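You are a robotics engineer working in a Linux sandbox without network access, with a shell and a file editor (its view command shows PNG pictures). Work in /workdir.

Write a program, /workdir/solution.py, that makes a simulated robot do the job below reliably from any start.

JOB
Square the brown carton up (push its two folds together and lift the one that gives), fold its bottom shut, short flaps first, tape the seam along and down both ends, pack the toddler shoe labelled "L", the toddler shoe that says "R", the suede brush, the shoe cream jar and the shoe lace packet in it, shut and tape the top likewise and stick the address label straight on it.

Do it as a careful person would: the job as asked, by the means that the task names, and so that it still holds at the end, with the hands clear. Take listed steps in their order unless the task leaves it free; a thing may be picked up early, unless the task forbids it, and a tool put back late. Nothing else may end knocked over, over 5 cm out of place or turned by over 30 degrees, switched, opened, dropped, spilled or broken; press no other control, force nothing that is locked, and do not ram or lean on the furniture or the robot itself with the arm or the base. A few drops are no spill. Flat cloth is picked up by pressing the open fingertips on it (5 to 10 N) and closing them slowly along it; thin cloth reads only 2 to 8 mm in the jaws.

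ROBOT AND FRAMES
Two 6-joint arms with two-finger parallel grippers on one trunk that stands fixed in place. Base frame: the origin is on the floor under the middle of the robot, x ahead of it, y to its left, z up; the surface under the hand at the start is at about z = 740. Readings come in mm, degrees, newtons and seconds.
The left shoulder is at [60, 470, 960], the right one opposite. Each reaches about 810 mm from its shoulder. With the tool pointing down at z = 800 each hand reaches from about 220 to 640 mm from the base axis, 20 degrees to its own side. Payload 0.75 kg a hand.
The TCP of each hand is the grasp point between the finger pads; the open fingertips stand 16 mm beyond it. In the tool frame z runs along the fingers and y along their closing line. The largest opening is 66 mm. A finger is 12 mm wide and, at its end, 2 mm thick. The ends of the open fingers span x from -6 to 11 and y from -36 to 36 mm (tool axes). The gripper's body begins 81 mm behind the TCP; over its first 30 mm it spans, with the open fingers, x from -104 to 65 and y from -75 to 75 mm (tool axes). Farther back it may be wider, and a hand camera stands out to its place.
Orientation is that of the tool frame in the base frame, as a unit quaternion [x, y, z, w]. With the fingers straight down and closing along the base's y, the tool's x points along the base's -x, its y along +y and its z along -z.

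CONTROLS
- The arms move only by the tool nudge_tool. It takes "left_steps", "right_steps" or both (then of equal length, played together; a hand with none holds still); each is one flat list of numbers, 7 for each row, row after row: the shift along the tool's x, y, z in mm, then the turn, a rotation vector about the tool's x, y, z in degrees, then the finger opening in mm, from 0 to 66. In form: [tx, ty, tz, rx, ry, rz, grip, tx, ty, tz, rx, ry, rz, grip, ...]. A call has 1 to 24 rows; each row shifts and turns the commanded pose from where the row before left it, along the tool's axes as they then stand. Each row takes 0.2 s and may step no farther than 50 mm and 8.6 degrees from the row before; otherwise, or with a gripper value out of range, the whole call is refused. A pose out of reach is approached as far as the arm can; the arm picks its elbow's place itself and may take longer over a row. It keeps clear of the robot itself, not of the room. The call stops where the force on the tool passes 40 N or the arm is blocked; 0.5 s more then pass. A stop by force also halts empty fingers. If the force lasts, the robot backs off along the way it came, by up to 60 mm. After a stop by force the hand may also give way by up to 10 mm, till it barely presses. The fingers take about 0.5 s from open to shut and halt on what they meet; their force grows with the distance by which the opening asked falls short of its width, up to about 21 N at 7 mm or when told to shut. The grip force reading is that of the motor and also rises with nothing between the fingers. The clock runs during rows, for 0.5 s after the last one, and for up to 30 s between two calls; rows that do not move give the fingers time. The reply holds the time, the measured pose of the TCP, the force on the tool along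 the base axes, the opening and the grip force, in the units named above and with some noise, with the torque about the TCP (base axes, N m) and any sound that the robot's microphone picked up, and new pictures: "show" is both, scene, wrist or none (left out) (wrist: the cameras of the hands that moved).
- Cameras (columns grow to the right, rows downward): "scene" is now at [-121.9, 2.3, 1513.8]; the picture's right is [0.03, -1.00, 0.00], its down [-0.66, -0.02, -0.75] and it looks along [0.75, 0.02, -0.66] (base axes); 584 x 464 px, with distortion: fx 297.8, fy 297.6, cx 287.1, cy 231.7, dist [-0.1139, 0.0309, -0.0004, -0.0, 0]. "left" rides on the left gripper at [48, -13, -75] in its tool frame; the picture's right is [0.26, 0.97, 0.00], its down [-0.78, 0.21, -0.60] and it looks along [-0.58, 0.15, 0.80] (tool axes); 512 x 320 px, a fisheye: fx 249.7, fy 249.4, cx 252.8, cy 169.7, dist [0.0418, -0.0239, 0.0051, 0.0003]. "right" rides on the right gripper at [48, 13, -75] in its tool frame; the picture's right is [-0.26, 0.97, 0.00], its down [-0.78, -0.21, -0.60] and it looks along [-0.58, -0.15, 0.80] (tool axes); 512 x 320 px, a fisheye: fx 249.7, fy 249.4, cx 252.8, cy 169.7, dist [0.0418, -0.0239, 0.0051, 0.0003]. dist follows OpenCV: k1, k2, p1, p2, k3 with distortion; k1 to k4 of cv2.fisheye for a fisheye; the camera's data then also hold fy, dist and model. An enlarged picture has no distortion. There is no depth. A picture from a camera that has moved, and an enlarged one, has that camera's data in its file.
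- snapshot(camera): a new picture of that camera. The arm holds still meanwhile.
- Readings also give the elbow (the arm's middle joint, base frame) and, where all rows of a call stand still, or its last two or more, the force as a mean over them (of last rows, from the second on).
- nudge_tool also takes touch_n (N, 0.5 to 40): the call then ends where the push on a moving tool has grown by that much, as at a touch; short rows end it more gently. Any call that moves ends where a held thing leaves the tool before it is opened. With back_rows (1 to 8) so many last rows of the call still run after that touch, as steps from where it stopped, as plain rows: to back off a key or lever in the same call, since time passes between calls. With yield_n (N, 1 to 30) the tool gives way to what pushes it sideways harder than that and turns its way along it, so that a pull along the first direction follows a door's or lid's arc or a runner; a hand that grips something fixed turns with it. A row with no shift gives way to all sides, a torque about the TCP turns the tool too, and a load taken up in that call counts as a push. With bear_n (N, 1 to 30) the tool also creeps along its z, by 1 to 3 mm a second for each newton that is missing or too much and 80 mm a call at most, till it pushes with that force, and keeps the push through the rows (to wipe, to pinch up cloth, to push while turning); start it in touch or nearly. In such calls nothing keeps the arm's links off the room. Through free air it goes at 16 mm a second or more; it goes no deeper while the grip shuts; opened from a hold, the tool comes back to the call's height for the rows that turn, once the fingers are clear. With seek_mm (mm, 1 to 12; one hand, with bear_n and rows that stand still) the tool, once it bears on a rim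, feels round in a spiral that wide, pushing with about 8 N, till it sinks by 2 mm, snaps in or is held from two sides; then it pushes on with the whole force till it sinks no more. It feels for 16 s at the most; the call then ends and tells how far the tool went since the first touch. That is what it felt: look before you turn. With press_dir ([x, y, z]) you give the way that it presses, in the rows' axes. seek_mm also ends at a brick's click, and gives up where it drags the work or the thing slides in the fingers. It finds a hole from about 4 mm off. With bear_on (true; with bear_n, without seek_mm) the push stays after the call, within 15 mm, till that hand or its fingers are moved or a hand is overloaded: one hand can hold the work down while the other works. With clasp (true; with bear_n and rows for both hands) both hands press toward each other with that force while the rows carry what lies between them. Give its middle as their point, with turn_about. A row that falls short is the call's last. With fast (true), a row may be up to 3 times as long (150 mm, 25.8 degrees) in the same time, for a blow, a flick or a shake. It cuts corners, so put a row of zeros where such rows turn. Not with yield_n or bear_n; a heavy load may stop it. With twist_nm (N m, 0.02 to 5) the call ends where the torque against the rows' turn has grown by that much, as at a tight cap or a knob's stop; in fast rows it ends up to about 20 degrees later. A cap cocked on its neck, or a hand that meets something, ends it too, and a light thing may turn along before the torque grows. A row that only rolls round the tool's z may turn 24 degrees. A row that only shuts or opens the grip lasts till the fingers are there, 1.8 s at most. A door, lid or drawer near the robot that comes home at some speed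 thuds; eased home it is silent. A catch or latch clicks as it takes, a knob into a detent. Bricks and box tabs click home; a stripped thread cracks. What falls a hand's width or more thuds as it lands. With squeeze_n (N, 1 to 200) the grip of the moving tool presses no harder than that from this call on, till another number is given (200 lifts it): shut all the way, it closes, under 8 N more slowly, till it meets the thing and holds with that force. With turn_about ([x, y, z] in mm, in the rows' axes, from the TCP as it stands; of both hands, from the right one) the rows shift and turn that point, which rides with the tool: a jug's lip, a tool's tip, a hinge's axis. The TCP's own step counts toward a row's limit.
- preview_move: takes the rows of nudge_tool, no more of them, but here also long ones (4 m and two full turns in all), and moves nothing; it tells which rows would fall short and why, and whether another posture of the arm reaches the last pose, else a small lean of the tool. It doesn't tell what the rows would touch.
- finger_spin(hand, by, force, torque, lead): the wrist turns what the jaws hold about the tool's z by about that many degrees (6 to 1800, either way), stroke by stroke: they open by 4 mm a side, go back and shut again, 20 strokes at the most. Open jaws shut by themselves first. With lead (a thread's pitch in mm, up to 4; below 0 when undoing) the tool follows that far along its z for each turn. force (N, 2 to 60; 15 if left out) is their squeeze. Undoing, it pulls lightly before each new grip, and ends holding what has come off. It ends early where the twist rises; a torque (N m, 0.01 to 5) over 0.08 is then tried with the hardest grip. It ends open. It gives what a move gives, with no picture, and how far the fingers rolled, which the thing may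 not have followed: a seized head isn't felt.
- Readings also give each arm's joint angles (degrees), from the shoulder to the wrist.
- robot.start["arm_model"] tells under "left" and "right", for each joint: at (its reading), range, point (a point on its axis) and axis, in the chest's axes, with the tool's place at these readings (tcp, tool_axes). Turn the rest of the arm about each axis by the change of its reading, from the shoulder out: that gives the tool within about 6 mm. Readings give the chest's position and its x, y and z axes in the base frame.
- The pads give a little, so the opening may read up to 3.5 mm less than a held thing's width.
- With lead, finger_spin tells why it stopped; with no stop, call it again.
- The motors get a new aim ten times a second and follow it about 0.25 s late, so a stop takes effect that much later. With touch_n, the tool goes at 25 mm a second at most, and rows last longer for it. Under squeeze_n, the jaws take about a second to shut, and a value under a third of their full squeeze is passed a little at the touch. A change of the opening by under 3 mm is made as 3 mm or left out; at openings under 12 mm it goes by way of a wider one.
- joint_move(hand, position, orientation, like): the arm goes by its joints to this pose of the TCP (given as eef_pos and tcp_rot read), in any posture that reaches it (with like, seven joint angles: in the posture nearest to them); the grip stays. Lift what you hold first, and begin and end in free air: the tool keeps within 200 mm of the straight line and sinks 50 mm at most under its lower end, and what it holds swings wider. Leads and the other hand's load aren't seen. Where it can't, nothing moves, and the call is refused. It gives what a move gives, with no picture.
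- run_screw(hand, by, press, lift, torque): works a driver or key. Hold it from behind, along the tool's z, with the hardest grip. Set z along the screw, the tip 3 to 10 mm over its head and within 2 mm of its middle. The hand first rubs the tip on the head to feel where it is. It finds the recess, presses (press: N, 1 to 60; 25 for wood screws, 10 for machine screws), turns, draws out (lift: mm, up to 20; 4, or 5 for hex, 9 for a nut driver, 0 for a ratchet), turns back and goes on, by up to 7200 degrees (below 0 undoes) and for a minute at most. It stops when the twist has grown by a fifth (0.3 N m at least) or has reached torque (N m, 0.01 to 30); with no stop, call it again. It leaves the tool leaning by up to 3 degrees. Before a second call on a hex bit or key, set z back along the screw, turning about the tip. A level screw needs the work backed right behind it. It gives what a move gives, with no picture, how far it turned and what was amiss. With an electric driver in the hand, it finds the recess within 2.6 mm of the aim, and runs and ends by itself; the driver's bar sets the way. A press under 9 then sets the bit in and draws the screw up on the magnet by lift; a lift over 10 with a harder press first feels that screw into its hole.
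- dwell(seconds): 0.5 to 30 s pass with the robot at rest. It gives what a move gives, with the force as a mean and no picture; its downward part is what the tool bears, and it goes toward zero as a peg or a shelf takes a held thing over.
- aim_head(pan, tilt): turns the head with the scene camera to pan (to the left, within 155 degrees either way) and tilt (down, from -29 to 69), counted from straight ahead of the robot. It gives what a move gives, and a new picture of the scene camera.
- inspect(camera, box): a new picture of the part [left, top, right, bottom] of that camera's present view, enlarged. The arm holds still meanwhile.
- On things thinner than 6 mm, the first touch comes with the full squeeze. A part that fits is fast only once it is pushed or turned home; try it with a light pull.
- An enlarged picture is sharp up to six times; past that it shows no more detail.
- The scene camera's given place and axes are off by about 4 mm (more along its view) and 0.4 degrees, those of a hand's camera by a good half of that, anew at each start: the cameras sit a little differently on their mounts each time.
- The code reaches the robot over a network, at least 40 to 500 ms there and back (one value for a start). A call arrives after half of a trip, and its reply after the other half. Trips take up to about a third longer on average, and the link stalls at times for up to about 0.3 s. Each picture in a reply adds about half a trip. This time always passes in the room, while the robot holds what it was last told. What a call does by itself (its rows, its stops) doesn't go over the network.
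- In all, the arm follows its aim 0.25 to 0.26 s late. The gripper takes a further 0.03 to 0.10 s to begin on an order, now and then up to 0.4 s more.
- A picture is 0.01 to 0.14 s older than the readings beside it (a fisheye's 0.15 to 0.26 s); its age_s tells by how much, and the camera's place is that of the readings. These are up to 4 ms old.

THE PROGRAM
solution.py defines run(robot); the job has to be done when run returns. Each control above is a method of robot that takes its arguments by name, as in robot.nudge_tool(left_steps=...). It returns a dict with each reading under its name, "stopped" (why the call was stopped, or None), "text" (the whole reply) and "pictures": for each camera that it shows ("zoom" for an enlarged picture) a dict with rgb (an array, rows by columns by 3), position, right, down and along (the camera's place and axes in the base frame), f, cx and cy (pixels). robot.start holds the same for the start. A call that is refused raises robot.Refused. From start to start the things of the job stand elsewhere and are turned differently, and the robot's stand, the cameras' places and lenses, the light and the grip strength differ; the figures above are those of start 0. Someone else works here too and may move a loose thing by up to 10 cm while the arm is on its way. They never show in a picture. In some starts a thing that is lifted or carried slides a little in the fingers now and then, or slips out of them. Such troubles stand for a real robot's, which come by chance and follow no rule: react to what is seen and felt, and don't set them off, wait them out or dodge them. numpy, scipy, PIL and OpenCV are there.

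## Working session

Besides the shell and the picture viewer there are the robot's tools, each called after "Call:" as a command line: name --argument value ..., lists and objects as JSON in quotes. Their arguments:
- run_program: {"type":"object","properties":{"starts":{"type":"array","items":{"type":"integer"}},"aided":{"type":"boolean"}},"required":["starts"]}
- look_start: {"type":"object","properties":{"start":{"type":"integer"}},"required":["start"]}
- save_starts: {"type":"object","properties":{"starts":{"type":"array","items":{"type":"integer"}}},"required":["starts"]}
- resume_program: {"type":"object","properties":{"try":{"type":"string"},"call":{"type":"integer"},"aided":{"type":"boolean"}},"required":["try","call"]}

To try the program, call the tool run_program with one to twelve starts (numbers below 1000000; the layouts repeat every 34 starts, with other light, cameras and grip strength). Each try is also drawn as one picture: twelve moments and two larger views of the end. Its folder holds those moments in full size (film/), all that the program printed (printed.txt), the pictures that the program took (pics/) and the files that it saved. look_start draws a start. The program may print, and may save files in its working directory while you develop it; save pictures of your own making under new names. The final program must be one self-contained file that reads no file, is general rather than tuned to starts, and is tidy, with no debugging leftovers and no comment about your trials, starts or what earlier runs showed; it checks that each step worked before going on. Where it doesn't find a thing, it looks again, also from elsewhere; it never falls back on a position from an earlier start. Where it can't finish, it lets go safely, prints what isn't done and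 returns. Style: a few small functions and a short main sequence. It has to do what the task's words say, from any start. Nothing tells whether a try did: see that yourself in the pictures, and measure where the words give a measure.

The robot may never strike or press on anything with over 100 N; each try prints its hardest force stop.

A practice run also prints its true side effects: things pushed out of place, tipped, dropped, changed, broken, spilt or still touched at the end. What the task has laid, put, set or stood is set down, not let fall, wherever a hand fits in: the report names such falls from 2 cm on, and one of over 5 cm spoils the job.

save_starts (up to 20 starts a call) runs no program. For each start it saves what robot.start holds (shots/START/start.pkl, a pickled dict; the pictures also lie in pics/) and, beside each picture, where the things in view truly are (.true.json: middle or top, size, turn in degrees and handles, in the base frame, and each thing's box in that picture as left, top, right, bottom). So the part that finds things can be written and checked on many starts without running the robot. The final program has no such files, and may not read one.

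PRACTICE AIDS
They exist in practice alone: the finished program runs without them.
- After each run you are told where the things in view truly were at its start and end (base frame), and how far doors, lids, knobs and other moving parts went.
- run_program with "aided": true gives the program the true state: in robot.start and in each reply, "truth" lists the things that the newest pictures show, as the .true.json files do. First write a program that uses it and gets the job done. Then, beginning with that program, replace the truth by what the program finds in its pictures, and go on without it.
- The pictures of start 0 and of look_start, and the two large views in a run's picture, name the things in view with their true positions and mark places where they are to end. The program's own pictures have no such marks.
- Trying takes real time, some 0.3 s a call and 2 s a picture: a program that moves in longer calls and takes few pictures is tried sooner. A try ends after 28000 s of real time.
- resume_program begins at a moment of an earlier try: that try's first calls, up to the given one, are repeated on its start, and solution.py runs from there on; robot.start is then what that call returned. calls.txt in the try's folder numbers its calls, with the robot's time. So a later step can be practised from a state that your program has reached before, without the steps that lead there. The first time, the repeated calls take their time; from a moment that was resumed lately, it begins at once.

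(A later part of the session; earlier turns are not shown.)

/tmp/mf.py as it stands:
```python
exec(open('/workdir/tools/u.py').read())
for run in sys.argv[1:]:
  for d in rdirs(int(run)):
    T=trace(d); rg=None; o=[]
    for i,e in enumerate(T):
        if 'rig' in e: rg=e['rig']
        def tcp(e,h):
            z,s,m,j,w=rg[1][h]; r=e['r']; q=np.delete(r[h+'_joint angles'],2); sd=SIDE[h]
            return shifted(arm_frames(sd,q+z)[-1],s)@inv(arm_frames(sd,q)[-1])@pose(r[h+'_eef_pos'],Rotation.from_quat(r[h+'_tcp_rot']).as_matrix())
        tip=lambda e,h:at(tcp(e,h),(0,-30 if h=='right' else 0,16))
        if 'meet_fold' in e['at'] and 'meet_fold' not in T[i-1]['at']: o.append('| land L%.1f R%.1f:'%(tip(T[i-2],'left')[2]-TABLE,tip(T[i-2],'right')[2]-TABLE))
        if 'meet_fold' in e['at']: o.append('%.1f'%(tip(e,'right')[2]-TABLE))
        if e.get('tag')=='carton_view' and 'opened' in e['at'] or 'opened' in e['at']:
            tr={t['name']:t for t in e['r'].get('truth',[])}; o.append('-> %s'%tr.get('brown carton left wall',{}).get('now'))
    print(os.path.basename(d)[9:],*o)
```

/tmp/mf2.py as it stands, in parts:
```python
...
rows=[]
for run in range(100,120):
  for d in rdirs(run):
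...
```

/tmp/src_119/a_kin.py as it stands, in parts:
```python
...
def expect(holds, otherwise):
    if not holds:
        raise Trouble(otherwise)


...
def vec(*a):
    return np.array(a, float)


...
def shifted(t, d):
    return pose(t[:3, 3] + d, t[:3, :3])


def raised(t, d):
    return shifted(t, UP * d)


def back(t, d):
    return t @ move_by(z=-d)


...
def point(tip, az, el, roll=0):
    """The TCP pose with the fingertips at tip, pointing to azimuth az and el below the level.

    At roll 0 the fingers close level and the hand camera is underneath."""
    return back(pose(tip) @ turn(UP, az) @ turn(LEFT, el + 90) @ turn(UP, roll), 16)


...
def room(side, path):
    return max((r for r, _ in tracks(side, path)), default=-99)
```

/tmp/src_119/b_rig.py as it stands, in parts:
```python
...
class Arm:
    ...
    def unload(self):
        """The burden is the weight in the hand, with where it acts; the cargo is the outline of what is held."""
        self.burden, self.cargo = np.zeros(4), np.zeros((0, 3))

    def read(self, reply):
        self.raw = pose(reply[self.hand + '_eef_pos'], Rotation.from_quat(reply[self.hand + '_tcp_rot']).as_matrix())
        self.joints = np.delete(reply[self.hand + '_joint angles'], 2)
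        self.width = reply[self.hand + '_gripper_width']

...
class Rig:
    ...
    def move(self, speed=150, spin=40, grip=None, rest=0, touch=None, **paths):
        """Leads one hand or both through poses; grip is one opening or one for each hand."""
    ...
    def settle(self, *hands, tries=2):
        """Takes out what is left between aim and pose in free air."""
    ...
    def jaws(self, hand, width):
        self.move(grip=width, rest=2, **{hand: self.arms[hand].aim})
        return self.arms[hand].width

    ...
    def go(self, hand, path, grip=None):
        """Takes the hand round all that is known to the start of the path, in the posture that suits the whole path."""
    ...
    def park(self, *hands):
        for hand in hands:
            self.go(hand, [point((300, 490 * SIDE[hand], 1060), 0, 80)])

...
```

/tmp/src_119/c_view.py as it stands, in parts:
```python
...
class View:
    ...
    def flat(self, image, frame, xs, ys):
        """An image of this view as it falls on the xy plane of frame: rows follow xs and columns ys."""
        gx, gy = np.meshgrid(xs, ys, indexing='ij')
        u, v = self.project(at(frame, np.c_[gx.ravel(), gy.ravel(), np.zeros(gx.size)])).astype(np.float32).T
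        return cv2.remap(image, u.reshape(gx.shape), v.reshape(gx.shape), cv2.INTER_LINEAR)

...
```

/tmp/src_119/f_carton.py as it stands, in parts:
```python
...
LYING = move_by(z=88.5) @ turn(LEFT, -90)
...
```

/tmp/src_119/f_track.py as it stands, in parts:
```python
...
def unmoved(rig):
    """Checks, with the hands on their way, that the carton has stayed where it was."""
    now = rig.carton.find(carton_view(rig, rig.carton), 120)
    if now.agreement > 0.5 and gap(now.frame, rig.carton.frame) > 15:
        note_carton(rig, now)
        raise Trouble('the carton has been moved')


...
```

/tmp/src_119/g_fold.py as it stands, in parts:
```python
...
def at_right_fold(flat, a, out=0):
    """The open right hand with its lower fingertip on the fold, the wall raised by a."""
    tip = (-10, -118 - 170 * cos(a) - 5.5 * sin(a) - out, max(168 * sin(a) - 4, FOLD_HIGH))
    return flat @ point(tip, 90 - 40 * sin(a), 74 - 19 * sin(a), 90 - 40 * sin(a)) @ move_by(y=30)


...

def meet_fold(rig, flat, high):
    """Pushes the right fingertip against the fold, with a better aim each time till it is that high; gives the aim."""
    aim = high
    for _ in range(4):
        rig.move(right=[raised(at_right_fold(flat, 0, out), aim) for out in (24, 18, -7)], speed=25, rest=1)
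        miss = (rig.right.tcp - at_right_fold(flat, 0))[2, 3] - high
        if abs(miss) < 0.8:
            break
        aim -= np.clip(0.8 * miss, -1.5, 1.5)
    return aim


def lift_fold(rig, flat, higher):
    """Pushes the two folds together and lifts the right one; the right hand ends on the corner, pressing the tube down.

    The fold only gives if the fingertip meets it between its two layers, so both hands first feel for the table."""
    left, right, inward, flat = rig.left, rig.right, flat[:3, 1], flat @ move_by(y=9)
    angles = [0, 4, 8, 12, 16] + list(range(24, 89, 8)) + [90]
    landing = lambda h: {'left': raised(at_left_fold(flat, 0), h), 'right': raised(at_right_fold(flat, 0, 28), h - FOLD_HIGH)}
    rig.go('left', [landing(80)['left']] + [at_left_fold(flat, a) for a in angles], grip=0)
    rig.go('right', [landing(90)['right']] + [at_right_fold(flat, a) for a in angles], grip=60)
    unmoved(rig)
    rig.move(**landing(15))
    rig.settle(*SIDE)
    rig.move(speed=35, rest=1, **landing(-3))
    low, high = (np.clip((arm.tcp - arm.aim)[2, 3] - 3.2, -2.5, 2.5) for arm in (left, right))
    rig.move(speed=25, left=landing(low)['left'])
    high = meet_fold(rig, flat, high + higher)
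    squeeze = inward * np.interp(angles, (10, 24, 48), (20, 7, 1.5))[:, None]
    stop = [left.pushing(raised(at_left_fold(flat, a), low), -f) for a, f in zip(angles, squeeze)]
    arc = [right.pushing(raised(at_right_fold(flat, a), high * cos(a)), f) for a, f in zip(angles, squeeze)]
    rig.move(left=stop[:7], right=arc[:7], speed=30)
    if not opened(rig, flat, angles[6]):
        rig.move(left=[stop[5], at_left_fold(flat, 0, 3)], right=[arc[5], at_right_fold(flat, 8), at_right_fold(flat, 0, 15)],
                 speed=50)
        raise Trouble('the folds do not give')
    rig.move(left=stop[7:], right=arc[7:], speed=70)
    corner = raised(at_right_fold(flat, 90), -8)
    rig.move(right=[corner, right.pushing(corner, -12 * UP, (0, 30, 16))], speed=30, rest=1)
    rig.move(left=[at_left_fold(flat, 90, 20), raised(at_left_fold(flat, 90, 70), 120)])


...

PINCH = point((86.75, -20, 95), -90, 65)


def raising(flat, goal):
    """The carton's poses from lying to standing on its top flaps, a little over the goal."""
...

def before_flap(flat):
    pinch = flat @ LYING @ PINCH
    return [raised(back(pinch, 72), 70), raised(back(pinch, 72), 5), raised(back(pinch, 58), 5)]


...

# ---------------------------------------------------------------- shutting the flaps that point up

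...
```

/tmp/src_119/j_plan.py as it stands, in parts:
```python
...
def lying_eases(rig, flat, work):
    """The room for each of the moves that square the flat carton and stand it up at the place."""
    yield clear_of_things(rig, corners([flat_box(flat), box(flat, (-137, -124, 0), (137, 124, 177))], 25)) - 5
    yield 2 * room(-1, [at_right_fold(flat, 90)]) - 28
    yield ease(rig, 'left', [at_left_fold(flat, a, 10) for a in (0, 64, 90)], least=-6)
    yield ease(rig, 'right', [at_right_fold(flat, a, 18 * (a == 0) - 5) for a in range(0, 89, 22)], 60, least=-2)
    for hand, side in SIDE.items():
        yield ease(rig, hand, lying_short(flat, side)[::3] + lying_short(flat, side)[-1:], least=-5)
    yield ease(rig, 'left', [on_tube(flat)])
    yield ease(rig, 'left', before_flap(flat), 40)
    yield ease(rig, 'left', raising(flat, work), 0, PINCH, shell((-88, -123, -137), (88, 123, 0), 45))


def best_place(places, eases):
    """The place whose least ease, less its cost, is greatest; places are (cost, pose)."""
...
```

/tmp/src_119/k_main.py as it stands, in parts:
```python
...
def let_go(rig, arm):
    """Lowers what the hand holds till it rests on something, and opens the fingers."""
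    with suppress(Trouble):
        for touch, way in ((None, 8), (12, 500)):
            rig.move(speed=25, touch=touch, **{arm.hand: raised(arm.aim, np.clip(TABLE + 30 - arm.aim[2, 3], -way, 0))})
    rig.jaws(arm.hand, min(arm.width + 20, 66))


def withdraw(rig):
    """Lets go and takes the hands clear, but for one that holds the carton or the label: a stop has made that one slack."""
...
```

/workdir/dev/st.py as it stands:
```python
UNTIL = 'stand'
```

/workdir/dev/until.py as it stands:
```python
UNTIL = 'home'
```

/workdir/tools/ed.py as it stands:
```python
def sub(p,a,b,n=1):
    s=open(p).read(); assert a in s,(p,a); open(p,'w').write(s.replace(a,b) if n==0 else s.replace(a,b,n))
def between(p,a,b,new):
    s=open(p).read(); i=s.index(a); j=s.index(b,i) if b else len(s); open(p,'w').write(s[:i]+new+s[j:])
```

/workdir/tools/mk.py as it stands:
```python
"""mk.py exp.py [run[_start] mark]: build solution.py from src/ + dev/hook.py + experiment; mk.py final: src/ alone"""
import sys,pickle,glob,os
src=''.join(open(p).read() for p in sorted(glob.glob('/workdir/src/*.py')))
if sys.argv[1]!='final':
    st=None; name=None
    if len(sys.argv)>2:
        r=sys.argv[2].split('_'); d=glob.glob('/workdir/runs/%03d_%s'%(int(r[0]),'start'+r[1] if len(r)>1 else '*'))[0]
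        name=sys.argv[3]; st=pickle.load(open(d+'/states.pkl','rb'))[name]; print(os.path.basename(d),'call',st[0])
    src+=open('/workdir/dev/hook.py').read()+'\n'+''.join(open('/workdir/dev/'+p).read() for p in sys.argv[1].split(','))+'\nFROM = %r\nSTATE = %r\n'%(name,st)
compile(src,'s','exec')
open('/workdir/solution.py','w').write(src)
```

```bash
cd /workdir/src && grep -n "PINCH\|let_go(\|before_flap" *.py && python3 - <<'E'
exec(open('/workdir/tools/ed.py').read())
between('g_fold.py','def meet_fold','def lift_fold','''def meet_fold(rig, flat, high):
    """Pushes the right fingertip against the fold, with a better aim each time till it is that high; gives the aim.

    A fingertip that is not held back has gone over the fold, and has to come lower."""
    aim = high
    for _ in range(6):
        rig.move(right=[raised(at_right_fold(flat, 0, out), aim) for out in (24, 18, -7)], speed=25, rest=1)
        _, beyond, height = (rig.right.tcp - at_right_fold(flat, 0, -7))[:3, 3] @ flat[:3, :3]
        if beyond > -2.2:
            aim, high = aim - 1.3, high - 1.3
        elif abs(height - high) > 0.8:
            aim -= np.clip(0.8 * (height - high), -1.5, 1.5)
        else:
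            break
    return aim


''')
sub('g_fold.py','''PINCH = point((86.75, -20, 95), -90, 65)


''','''def on_long_flap(el=65):
    return point((86.75, -20, 95), -90, el)


''')
between('g_fold.py','def before_flap','# ---------------------------------------------------------------- shutting','''def before_flap(flat, pinch):
    hand = flat @ LYING @ pinch
    return [raised(back(hand, 72), 70), raised(back(hand, 72), 5), raised(back(hand, 58), 5)]


def stand_up(rig, flat, goal):
    """Pinches the upper long flap, from where the wrist has room, and stands the tube on its top flaps, bottom up."""
    holding = lambda pinch: [t @ pinch for t in raising(flat, goal)]
    pinch = best_place([((el - 65) / 3, on_long_flap(el)) for el in (65, 70, 75, 80)],
                       lambda pinch: [room(1, before_flap(flat, pinch) + holding(pinch))])
    way = holding(pinch)
    rig.park('right')
    rig.go('left', before_flap(flat, pinch) + way, grip=40)
    unmoved(rig)
    rig.move(left=before_flap(flat, pinch))
    rig.settle('left')
    rig.move(left=way[0])
    rig.settle('left')
    expect(1 < rig.jaws('left', 0) < 8, 'the long flap is not in the fingers')
    rig.move(left=way[1:], speed=100)
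    rig.settle('left')
    rig.move(left=raised(goal, -4) @ pinch, speed=40, rest=2)
    rig.jaws('left', 30)
    rig.move(left=[back(rig.left.aim, 80), shifted(back(rig.left.aim, 80), vec(0, 150, 30))])


''')
sub('j_plan.py',"before_flap(flat), 40)","before_flap(flat, on_long_flap()), 40)")
sub('j_plan.py',"0, PINCH, shell","0, on_long_flap(), shell")
sub('k_main.py','''    """Lowers what the hand holds till it rests on something, and opens the fingers."""''','''    """Lowers what the hand holds till it rests on something, opens the fingers and draws them off it."""''')
sub('k_main.py','''    rig.jaws(arm.hand, min(arm.width + 20, 66))
''','''    rig.jaws(arm.hand, min(arm.width + 20, 66))
    arm.unload()
    rig.move(speed=60, **{arm.hand: back(arm.aim, 40)})
''')
E
cat h_tape.py | sed -n 1,236p
```

```text
g_fold.py:123:PINCH = point((86.75, -20, 95), -90, 65)
g_fold.py:136:def before_flap(flat):
g_fold.py:137:    pinch = flat @ LYING @ PINCH
g_fold.py:143:    way = [t @ PINCH for t in raising(flat, goal)]
g_fold.py:145:    rig.go('left', before_flap(flat) + way, grip=40)
g_fold.py:147:    rig.move(left=before_flap(flat))
g_fold.py:154:    rig.move(left=raised(goal, -4) @ PINCH, speed=40, rest=2)
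j_plan.py:56:    yield ease(rig, 'left', before_flap(flat), 40)
j_plan.py:57:    yield ease(rig, 'left', raising(flat, work), 0, PINCH, shell((-88, -123, -137), (88, 123, 0), 45))
k_main.py:218:def let_go(rig, arm):
k_main.py:236:                let_go(rig, arm)


# ---------------------------------------------------------------- the tape gun

GUN_HIGH, ROLLER, GUN_LEAN = 29, vec(142, -51.5, -1), 55
GUN_POINTS = np.vstack([prism(circle(36, 7.5, 55), -25, 25), prism(circle(*ROLLER[:2], 11), -28, 28),
                        shell((-153, -25, -19), (-27, -5, 17))])
HANDLE = np.vstack([prism(oblong(129 - 2 * x, 19.5 - 2 * y, -88.5, -16.8), z - 17.5, 17.5 - z)
                    for x, y, z in ((0, 4, 4), (4, 0, 4), (4, 4, 0), (1.7, 1.7, 1.7))])
OVER_FAR_END = (-150, 30, 5, -35)
FAR_END = [(-146, -52, -8, 2), (-108, -45, -16, 5), (-96, -24, -19, 6), (-76, 14, -24, 7)]
FAR_CORNER = [(-138, -3, -12), (-132, 24, 4)]
NEAR_CORNER = [(126, 4, 30, 2), (148, 8, 50)]
NEAR_END = [(145, -15, 76), (104, -15, 76, 2), (96, -50, 66, 2)]
CUT = [(140, -36, 60), (138, -36, 32), (168, -5, 25), (160, 70, 15), (60, 70, 10)]


def gun_boxes(gun):
    roll = [box(gun @ move_by(36, 7.5) @ turn(UP, a), (-52, -24, -29), (52, 24, 26)) for a in (0, 45, 90, 135)]
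    return roll + [box(gun, (-153, -27, -29), (-20, -5, 18)), box(gun, (30, -63, -29), (153, -10, 29))]


def on_gun(lean=GUN_LEAN, roll=180):
    """The hand on the handle, in the gun's frame."""
    return point((-47 + 16 * cos(lean), -15, -1 - 16 * sin(lean)), 0, lean, roll)


DRAWING = raised(on_gun(85, 0), 8)


def gun_at(work, s, h, tilt, t=0):
    """The gun with its roller s along the seam, h over it and t beside it, its nose tilted from upright toward the far end."""
    return work @ move_by(t, s, LID + h) @ turn(AHEAD, -tilt) @ turn(UP, 180) @ turn(LEFT, 90) @ pose(-ROLLER)


def on_nose(gun, tip=0, yaw=0, pull=0):
    """The gun turned by yaw about its nose, drawn back by pull and tipped up on it."""
    nose = vec(148, -52, -GUN_HIGH)
    return gun @ pose(nose) @ turn(UP, yaw) @ move_by(-pull) @ turn(LEFT, tip) @ pose(-nose)


def tipping(gun):
    return [on_nose(gun, a, 0, 230 * (1 - cos(a))) for a in range(0, 57, 4)]


def carrying(gun, work):
    start, end = tipping(gun)[-1], gun_at(work, *OVER_FAR_END)
    return [raised(start, 25), raised(blend(start, end, 0.5), 25), end]


def gun_round(gun, work):
    """All that the gun goes through, from the table to the near end of the seam."""
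    keys = [FAR_END[0], (-105, -25, -22), (0, 0, 12), NEAR_END[1]]
    return tipping(gun) + densely(carrying(gun, work) + [gun_at(work, *key) for key in keys])


def shifting(gun, goal):
    """The hand's way as it draws the gun over the table on its nose."""
    way = [gun] + [on_nose(t, 3) for t in densely([gun, goal], 5)] + [goal]
    return [t @ DRAWING for t in way]


def drawing_ease(rig, gun, place):
    """The least room that the gun, and the hand that draws it, have on their way to the place."""
    return min(room(-1, shifting(gun, place)) + 4, ease(rig, 'right', densely([gun, place])[1:], 50, DRAWING, GUN_POINTS, -6))


def ready_place(rig, gun, work):
    """Where the gun had best lie to be picked up: where it is, unless the hand cannot follow it from there."""
    def eases(place):
        yield room(-1, [t @ on_gun() for t in gun_round(place, work)]) + 4
        yield clear_of_things(rig, at(place @ on_gun(), hand_points(50))) + 8
        way = tipping(place)[::2] + densely(carrying(place, work))
        yield clear_of_things(rig, np.vstack([at(t, GUN_POINTS) for t in way])) + 6
        yield 15 if place is gun else drawing_ease(rig, gun, place)
    others = [(7 + abs(yaw) / 8 + abs(pull) / 40 + aside / 30, shifted(on_nose(gun, 0, yaw, pull), -aside * LEFT))
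              for yaw, pull, aside in product(range(-32, 17, 8), range(-40, 161, 40), (0, 30))]
    with rig.without('gun'):
        return best_place([(0, gun)] + others, eases)


def look_at_gun(rig):
    gun = raised(look_at(rig, 'right', 'gun'), GUN_HIGH)
    rig.gun_home = gun if rig.gun_home is None else rig.gun_home
    return gun


def grasp_gun(rig, way):
    """Takes the handle in a posture that suits the hand's whole way."""
    rig.go('right', [back(way[0], 90)] + way, grip=50)
    rig.move(right=back(way[0], 52))
    rig.settle('right')
    rig.move(right=way[0], speed=60)
    rig.settle('right')
    expect(17 < rig.jaws('right', 0) < 27, 'the handle of the tape gun is not in the fingers')


def let_gun_go(rig):
    rig.jaws('right', 45)
    rig.move(right=back(rig.right.aim, 100))


def shift_gun(rig, gun, goal):
    way = shifting(gun, goal)
    grasp_gun(rig, way)
    rig.move(right=way, speed=70, spin=20, rest=1)
    let_gun_go(rig)
    note(rig, 'gun', raised(goal, -GUN_HIGH))
    return look_at_gun(rig)


def check_hold(rig):
    """Notes how the hand holds the gun, by the outlines of handle, hub and roll in its camera: the handle slides and pivots."""
    view, before = rig.snap('right'), rig.right.tcp @ inv(rig.hold)
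    view.hidden[:] = 0
    r, g, b = cv2.split(cv2.GaussianBlur(view.rgb, (0, 0), 0.8) + np.float32(12))
    red, vivid = np.clip(3 * (r - g) / (r + g) - 0.4, 0, 1), np.clip(2.5 * (r - b) / (r + b) - 0.3, 0, 1)
    parts = (HANDLE, red), (prism(circle(36.5, 9, 38), 24), red), (prism(circle(36.5, 9, 55), -24, 24), vivid)
    pinch = vec(-45, -15, 0)
    placed = lambda z: before @ pose(pinch + z[:3] * (10, 2, 10)) @ turn(LEFT, 8 * z[3]) @ turn(UP, 5 * z[4]) @ pose(-pinch)
    gun, fitting = fit_outlines(view, parts, placed, np.zeros(5), (14, 9, 5, 3, 2, 1.5), 3)
    expect(rig.right.width > 15 and fitting > 0.3, 'the tape gun is not in the fingers')
    rig.hold = inv(gun) @ rig.right.tcp
    return gun


def lift_gun(rig, gun, work):
    """Tips the gun up on its nose before lifting it, so that it does not pivot in the fingers."""
    rig.hold = on_gun()
    rig.move(right=[t @ rig.hold for t in tipping(gun)], speed=80, spin=25)
    rig.right.burden = vec(*at(inv(rig.hold), (25, 0, -4)), 4)
    rig.move(right=[t @ rig.hold for t in carrying(gun, work)], speed=100, spin=30)
    check_hold(rig)


def bring_gun_back(rig, gun, work):
    """Takes the gun off the carton, wherever it is, to just over the place that it came from."""
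    above, *way = carrying(gun, work)
    t, s, h = at(inv(work) @ rig.right.aim @ inv(rig.hold), ROLLER)
    if abs(t) < 50 and h < LID + 30 and s > -110:
        roll(rig, work, CUT[2:] if s > 110 else [(s, 50, 15, -30)], 90)
    try:
        rig.move(right=[t @ rig.hold for t in way[::-1] * int(abs(t) < 50) + [above]], speed=120, spin=35)
    except Trouble:
        rig.right.cargo = at(inv(rig.hold), GUN_POINTS)
        with rig.without('gun'):
            rig.go('right', [t @ rig.hold for t in [above] + tipping(gun)[::-1]])
    with suppress(Trouble):
        check_hold(rig)
    rig.move(right=above @ rig.hold)
    rig.settle('right')


def put_gun(rig, gun, work):
    """Sets the gun down nose first where it came from."""
    if rig.right.grip == 0 and rig.right.width > 15:
        bring_gun_back(rig, gun, work)
        rig.move(right=tipping(gun)[-1] @ rig.hold, speed=50)
        rig.right.unload()
        rig.move(right=[t @ rig.hold for t in tipping(gun)[::-1]], speed=80, spin=25, rest=1)
    rig.right.unload()
    let_gun_go(rig)


def take_gun(rig, work):
    """Picks the gun up and gives the place that it came from."""
    gun = look_at_gun(rig)
    ready = ready_place(rig, gun, work)
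    if ready is not gun:
        gun = shift_gun(rig, gun, ready)
    grasp_gun(rig, [t @ on_gun() for t in gun_round(gun, work)])
    with or_else(lambda: put_gun(rig, gun, work)):
        lift_gun(rig, gun, work)
        expect(at(rig.hold, (0, 0, 16))[2] < -7 + 2 * rig.fails, 'the tape gun has slid toward the fingertips')
    return gun


def roll(rig, work, keys, speed=40, force=0):
    way = [rig.right.pushing(gun_at(work, *key) @ rig.hold, -force * UP, at(inv(rig.hold), ROLLER)) for key in keys]
    rig.move(right=way, speed=speed, spin=25, rest=1)


def roll_down(rig, work):
    """Rolls down the near end, following the carton as it gives way; less far if the wall has made the gun droop in the jaws."""
    roll(rig, work, NEAR_END[:1], 60)
    shut, (high, low) = rig.right.width, np.array(NEAR_END[1:])
    roll(rig, work, [high], 35)
    roll(rig, work, [low + (high - low) * np.clip((rig.right.width - shut) / 2.6, 0, 1)], 35)


def roll_tape(rig, work):
    """Rolls the tape up the far end, along the seam and down the near end, and tears it off over the blade.

    The left hand makes way for the roller, and then bears on the seam again so that the carton resists the last push."""
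    beside = lambda h, t=55, s=-10: work @ point((t, s, LID + h), 185, 30, 180)
    roll(rig, work, FAR_END[:1], 80)
    rig.settle('right')
    roll(rig, work, FAR_END[1:], 35)
    roll(rig, work, FAR_CORNER, 60)
    check_hold(rig)
    roll(rig, work, [(-106, 19, 11)], 60)
    roll(rig, work, [(s, 11, 12, 4) for s in (-105, -75, -45, -15)], force=13)
    rig.move(left=[raised(rig.left.aim, 35), beside(25)])
    rig.move(left=beside(-14), speed=40)
    roll(rig, work, [(s, 11, 12, 4) for s in (15, 45, 75, 110)], force=13)
    roll(rig, work, NEAR_CORNER, 60)
    rig.move(left=[beside(8), beside(8, 3, -45), beside(-14 if rig.packed else -21, 3, -45)], speed=60)
    check_hold(rig)
    roll_down(rig, work)
    roll(rig, work, CUT[:2], 50)
    roll(rig, work, CUT[2:], 90)
    rig.move(left=[raised(rig.left.aim, 50), beside(120, 195)])


def tape_contrasts(view, face, stations):
    """How much the middle of a face differs in colour from its sides at these stations along it, in glare as in shade."""
    rgb = np.float32(cv2.GaussianBlur(view.rgb, (0, 0), 0.8))
    channels = cv2.split(np.log(rgb + 10) - 0.35 * np.log(275 - rgb))

    def patch(s, t):
        pixels = view.project(at(face, shell((t - 6, s - 3, 0), (t + 6, s + 3, 0), 3)))
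        return np.median([view.sample(channel, pixels) for channel in channels], axis=1)

    return vec(*(np.fmin(*(size(patch(s, 11 * side) - patch(s, 40 * side)) for side in (1, -1))) for s in stations))


def tape_on(rig):
    """Whether tape shows down both ends and along the seam; there, glare may hide it from one of the cameras."""
    lid = rig.carton.frame @ move_by(z=LID)
    near, far = (lid @ turn(UP, a) @ move_by(y=123.5) @ turn(AHEAD, -90) for a in (0, 180))
    front = rig.zoom(lid[:3, 3], 170)
    rig.go('right', [peering(-1, at(far, (0, 20, 0)), 160, lid @ point((0, 0, 0), 25, 50, -90))], grip=66)
    behind = rig.snap('right')
    ends = np.r_[tape_contrasts(front, near, (12, 30)), tape_contrasts(behind, far, (12, 30))]
    seam = np.fmax(*(tape_contrasts(view, lid, range(108, -109, -18)) for view in (front, behind)))
    return not (ends < 0.075).any() and (seam < 0.12).sum() < 4
```

```bash
cd /workdir && python3 tools/mk.py u.py,st.py
```

```text
(no output)
```

Call:
run_program --starts '[2064,2072]' --aided true

```text
start 2064: the program ran to its end; ended at 177 s after 103 calls; force stops 0; side effects: none; picture: runs/120_start2064/film.png
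truly, at the start (base frame, mm): brown carton middle [409.0, 71.0, 742.0], turned -98.0 degrees; toddler shoe middle [394.0, 438.0, 762.0], turned 9.0 degrees; brown carton inside top [365.0, 77.0, 828.0], turned -98.0 degrees; toddler shoe middle [393.0, 271.0, 762.0], turned -8.0 degrees; suede brush middle [624.0, 123.0, 754.0], turned 85.0 degrees; shoe cream jar middle [644.0, 299.0, 759.0], turned 54.0 degrees; shoe lace packet middle [512.0, 348.0, 751.0], turned -65.0 degrees; address label middle [567.0, -492.0, 815.0], turned -66.0 degrees; brown carton back bottom flap middle [292.0, -84.0, 752.0], turned to 0.0 degrees (shut 90.0, open 0.0); brown carton back wall middle [385.0, -97.0, 752.0], turned to 178.0 degrees (shut 90.0, open 0.0); brown carton front bottom flap middle [316.0, 84.0, 742.0], turned to 0.0 degrees (shut 90.0, open 0.0); brown carton left bottom flap middle [325.0, 119.0, 749.0], turned to 0.0 degrees (shut 90.0, open 0.0); brown carton left wall middle [414.0, 106.0, 749.0], turned to 2.0 degrees (shut 90.0, open 0.0); brown carton back top flap middle [478.0, -110.0, 752.0], turned to 0.0 degrees (shut 90.0, open 0.0); brown carton left top flap middle [503.0, 93.0, 749.0], turned to 0.0 degrees (shut 90.0, open 0.0); brown carton front top flap middle [502.0, 58.0, 742.0], turned to 0.0 degrees (shut 90.0, open 0.0)
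truly, at the end (base frame, mm): brown carton middle [326.0, -88.0, 876.0], turned -28.0 degrees; toddler shoe middle [394.0, 438.0, 762.0], turned 9.0 degrees; brown carton inside top [367.0, -11.0, 921.0], turned -28.0 degrees; toddler shoe middle [393.0, 271.0, 762.0], turned -8.0 degrees; suede brush middle [624.0, 123.0, 754.0], turned 85.0 degrees; shoe cream jar middle [644.0, 299.0, 759.0], turned 54.0 degrees; shoe lace packet middle [512.0, 348.0, 751.0], turned -65.0 degrees; address label middle [567.0, -492.0, 815.0], turned -66.0 degrees; brown carton back bottom flap middle [419.0, 60.0, 970.0], turned to -0.6 degrees (shut 90.0, open 0.0); brown carton left bottom flap middle [293.0, 25.0, 951.0], turned to 50.1 degrees (shut 90.0, open 0.0); brown carton back wall middle [419.0, 59.0, 876.0], turned to 94.4 degrees (shut 90.0, open 0.0); brown carton left wall middle [265.0, 43.0, 876.0], turned to 85.6 degrees (shut 90.0, open 0.0); brown carton right bottom flap middle [458.0, -57.0, 957.0], turned to 37.6 degrees (shut 90.0, open 0.0); brown carton front bottom flap middle [326.0, -89.0, 970.0], turned to -2.0 degrees (shut 90.0, open 0.0); brown carton back top flap middle [419.0, 59.0, 783.0], turned to -0.0 degrees (shut 90.0, open 0.0); brown carton right wall middle [480.0, -71.0, 876.0], turned to 85.6 degrees (shut 90.0, open 0.0)
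truly, parts that move: brown carton back bottom flap turns from 90 (shut) to 0 (open) degrees: 0 at the start, -2.6 to 0.7 on the way, -0.6 at the end; brown carton back wall turns from 90 (shut) to 0 (open) degrees: 178 at the start, 88.6 to 178 on the way, 94.4 at the end; brown carton front bottom flap turns from 90 (shut) to 0 (open) degrees: 0 at the start, -2 to 0.1 on the way, -2 at the end; brown carton left bottom flap turns from 90 (shut) to 0 (open) degrees: 0 at the start, 0 to 94 on the way, 50.1 at the end; brown carton left wall turns from 90 (shut) to 0 (open) degrees: 2 at the start, 2 to 91.4 on the way, 85.6 at the end; brown carton back top flap turns from 90 (shut) to 0 (open) degrees: 0 at the start, -0.1 to 0 on the way, -0 at the end; brown carton left top flap turns from 90 (shut) to 0 (open) degrees: 0 at the start, 0 to 0 on the way, 0 at the end; brown carton front top flap turns from 90 (shut) to 0 (open) degrees: 0 at the start, 0 to 0 on the way, 0 at the end

start 2072: the program ran to its end; ended at 200 s after 115 calls; force stops 0; side effects: none; picture: runs/120_start2072/film.png
truly, at the start (base frame, mm): brown carton middle [412.0, 116.0, 742.0], turned -66.0 degrees; toddler shoe middle [350.0, 399.0, 762.0], turned 28.0 degrees; brown carton inside top [372.0, 98.0, 828.0], turned -66.0 degrees; toddler shoe middle [371.0, 295.0, 762.0], turned 0.0 degrees; suede brush middle [608.0, 399.0, 754.0], turned -96.0 degrees; shoe cream jar middle [527.0, 351.0, 759.0], turned -49.0 degrees; shoe lace packet middle [486.0, 472.0, 751.0], turned 38.0 degrees; address label middle [496.0, -479.0, 815.0], turned -86.0 degrees; brown carton back bottom flap middle [395.0, -77.0, 752.0], turned to 0.0 degrees (shut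 90.0, open 0.0); brown carton front bottom flap middle [327.0, 78.0, 742.0], turned to 0.0 degrees (shut 90.0, open 0.0); brown carton left bottom flap middle [316.0, 112.0, 749.0], turned to 0.0 degrees (shut 90.0, open 0.0); brown carton back wall middle [481.0, -39.0, 752.0], turned to 178.0 degrees (shut 90.0, open 0.0); brown carton left wall middle [398.0, 148.0, 749.0], turned to 2.0 degrees (shut 90.0, open 0.0); brown carton back top flap middle [567.0, -2.0, 752.0], turned to 0.0 degrees (shut 90.0, open 0.0); brown carton front top flap middle [498.0, 154.0, 742.0], turned to 0.0 degrees (shut 90.0, open 0.0); brown carton left top flap middle [481.0, 184.0, 749.0], turned to 0.0 degrees (shut 90.0, open 0.0)
truly, at the end (base frame, mm): brown carton middle [328.0, -82.0, 876.0], turned -29.0 degrees; toddler shoe middle [350.0, 399.0, 762.0], turned 28.0 degrees; brown carton inside top [370.0, -6.0, 921.0], turned -29.0 degrees; toddler shoe middle [371.0, 295.0, 762.0], turned 0.0 degrees; suede brush middle [608.0, 399.0, 754.0], turned -96.0 degrees; shoe cream jar middle [527.0, 351.0, 759.0], turned -49.0 degrees; shoe lace packet middle [486.0, 472.0, 751.0], turned 38.0 degrees; address label middle [496.0, -479.0, 815.0], turned -86.0 degrees; brown carton back bottom flap middle [424.0, 65.0, 970.0], turned to -2.3 degrees (shut 90.0, open 0.0); brown carton left bottom flap middle [291.0, 35.0, 957.0], turned to 37.7 degrees (shut 90.0, open 0.0); brown carton back wall middle [423.0, 63.0, 876.0], turned to 94.7 degrees (shut 90.0, open 0.0); brown carton left wall middle [269.0, 49.0, 876.0], turned to 85.3 degrees (shut 90.0, open 0.0); brown carton right bottom flap middle [455.0, -50.0, 951.0], turned to 50.3 degrees (shut 90.0, open 0.0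); brown carton front bottom flap middle [328.0, -83.0, 970.0], turned to -1.4 degrees (shut 90.0, open 0.0); brown carton back top flap middle [423.0, 63.0, 783.0], turned to 0.2 degrees (shut 90.0, open 0.0); brown carton left top flap middle [269.0, 49.0, 787.0], turned to 0.0 degrees (shut 90.0, open 0.0)
truly, parts that move: brown carton back bottom flap turns from 90 (shut) to 0 (open) degrees: 0 at the start, -3.5 to 0.1 on the way, -2.3 at the end; brown carton front bottom flap turns from 90 (shut) to 0 (open) degrees: 0 at the start, -1.5 to 0.4 on the way, -1.4 at the end; brown carton left bottom flap turns from 90 (shut) to 0 (open) degrees: 0 at the start, 0 to 71.6 on the way, 37.7 at the end; brown carton back wall turns from 90 (shut) to 0 (open) degrees: 178 at the start, 84.6 to 178 on the way, 94.7 at the end; brown carton left wall turns from 90 (shut) to 0 (open) degrees: 2 at the start, 2 to 95.4 on the way, 85.3 at the end; brown carton back top flap turns from 90 (shut) to 0 (open) degrees: 0 at the start, 0 to 0.2 on the way, 0.2 at the end; brown carton front top flap turns from 90 (shut) to 0 (open) degrees: 0 at the start, 0 to 0 on the way, 0 at the end; brown carton left top flap turns from 90 (shut) to 0 (open) degrees: 0 at the start, 0 to 0 on the way, 0 at the end
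```

```bash
cd /workdir && sed -i 's/range(100,120)/range(120,121)/' /tmp/mf2.py && python3 /tmp/mf2.py; python3 /tmp/mf.py 120; python3 tools/tv.py 120 2072 44 80 | grep "lift_fold\|meet\|Lw"
```

```text
ok  120 2072 L1.1 R7.7 h-R 1.0 n 3 held 6.0 span 410 | Lz 4.0 Lheld 3.0 Rheld 13.1 29.9
ok  120 2064 L1.4 R1.9 h-R 6.9 n 2 held 5.2 span 410 | Lz 4.6 Lheld 4.4 Rheld 7.9 30.4
2064 | land L1.4 R1.9: 10.0 8.8 -> 30.4
2072 | land L1.1 R7.7: 11.7 9.7 8.7 -> 29.9
45 inspe carton_view/dev_f/zoom Lw=2 [443, 108, 742] y-70 t0  
46 joint _up/lift_fold/go/swing |l [386 232 834] off [1 0 0] F [8 -4 -3] q3 120 q5 31   
47 joint _up/lift_fold/go/swing |r [529 -161 853] off [0 -1 -1] F [-16 -8 0] q3 52 q5 78   
48 inspe carton_view/dev_f/zoom Lw=2 [443, 108, 742] y-70 t0  
49 nudge pt/square_up/lift_fold |l [386 232 769] off [1 1 -1] F [1 0 4] q3 121 q5 22 |r [529 -161 778] off [1 -1 0] F [4 3 3] q3 55 q5 69   
50 nudge re_up/lift_fold/settle   
51 nudge re_up/lift_fold/settle   
52 nudge pt/square_up/lift_fold |l [386 232 751] off [0 0 4] F [-9 10 17] q3 122 q5 21 |r [529 -161 760] off [1 4 10] F [-8 -2 11] q3 55 q5 69   
53 nudge pt/square_up/lift_fold |l [386 232 755] off [0 0 0] F [4 -2 -4] q3 122 q5 21   
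54 nudge up/lift_fold/meet_fold |r [517 -128 774] off [0 0 0] F [-14 -9 3] q3 51 q5 71   
55 nudge up/lift_fold/meet_fold |r [517 -128 773] off [0 0 -1] F [-15 -10 2] q3 51 q5 70   
56 nudge up/lift_fold/meet_fold |r [517 -128 772] off [5 -5 0] F [-14 -13 3] q3 51 q5 70   
57 nudge pt/square_up/lift_fold |l [387 228 757] off [1 2 1] F [1 4 -1] q3 121 q5 21 |r [504 -109 852] off [10 -12 0] F [16 1 -1] q3 67 q5 60   
58 inspe carton_view/dev_f/zoom Lw=30 [444, 116, 745] y-71 t1  
59 nudge pt/square_up/lift_fold |l [384 237 783] off [0 0 -1] F [6 -2 -7] q3 130 q5 33 |r [455 14 930] off [5 -2 13] F [-6 -10 7] q3 63 q5 49   
60 nudge pt/square_up/lift_fold |r [452 6 900] off [7 8 42] F [2 0 27] q3 63 q5 48   
61 nudge pt/square_up/lift_fold |l [360 304 901] off [0 1 -1] F [0 -1 -5] q3 136 q5 43   
62 inspe carton_view/dev_f/zoom Lw=88 [443, 120, 742] y-70 t0  
64 inspe carton_view/dev_f/zoom Lw=88 [443, 120, 742] y-70 t0  
66 inspe carton_view/dev_f/zoom Lw=90 [443, 120, 742] y-70 t0  
```

```bash
cd /workdir && python3 tools/mk.py u.py,until.py && cat tools/m.sh
```

```text
#!/bin/bash
# m.sh run: troubles, stops and tape logs only
for d in /workdir/runs/$(printf %03d $1)_*; do echo "-- $(basename $d)"; grep -E '!!|STOP|GAVE|FAIL|REFUSED|^   > (slide|shift|draw|carry)|^   ~ (\[|tints)' $d/log.txt | sed -e "s/\['//g; s/'\]//g; s/', '/:/g" -e 's/  */ /g' -e 's/Trouble while trying to //' | cut -c1-${W:-150} | awk '/^ > |tints/{printf "%s;",$0; p=1; next}{if(p)print ""; p=0; print}END{if(p)print ""}' | sed -e 's/ ~ tints/ T/g' -e 's/ > //g'; done
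```

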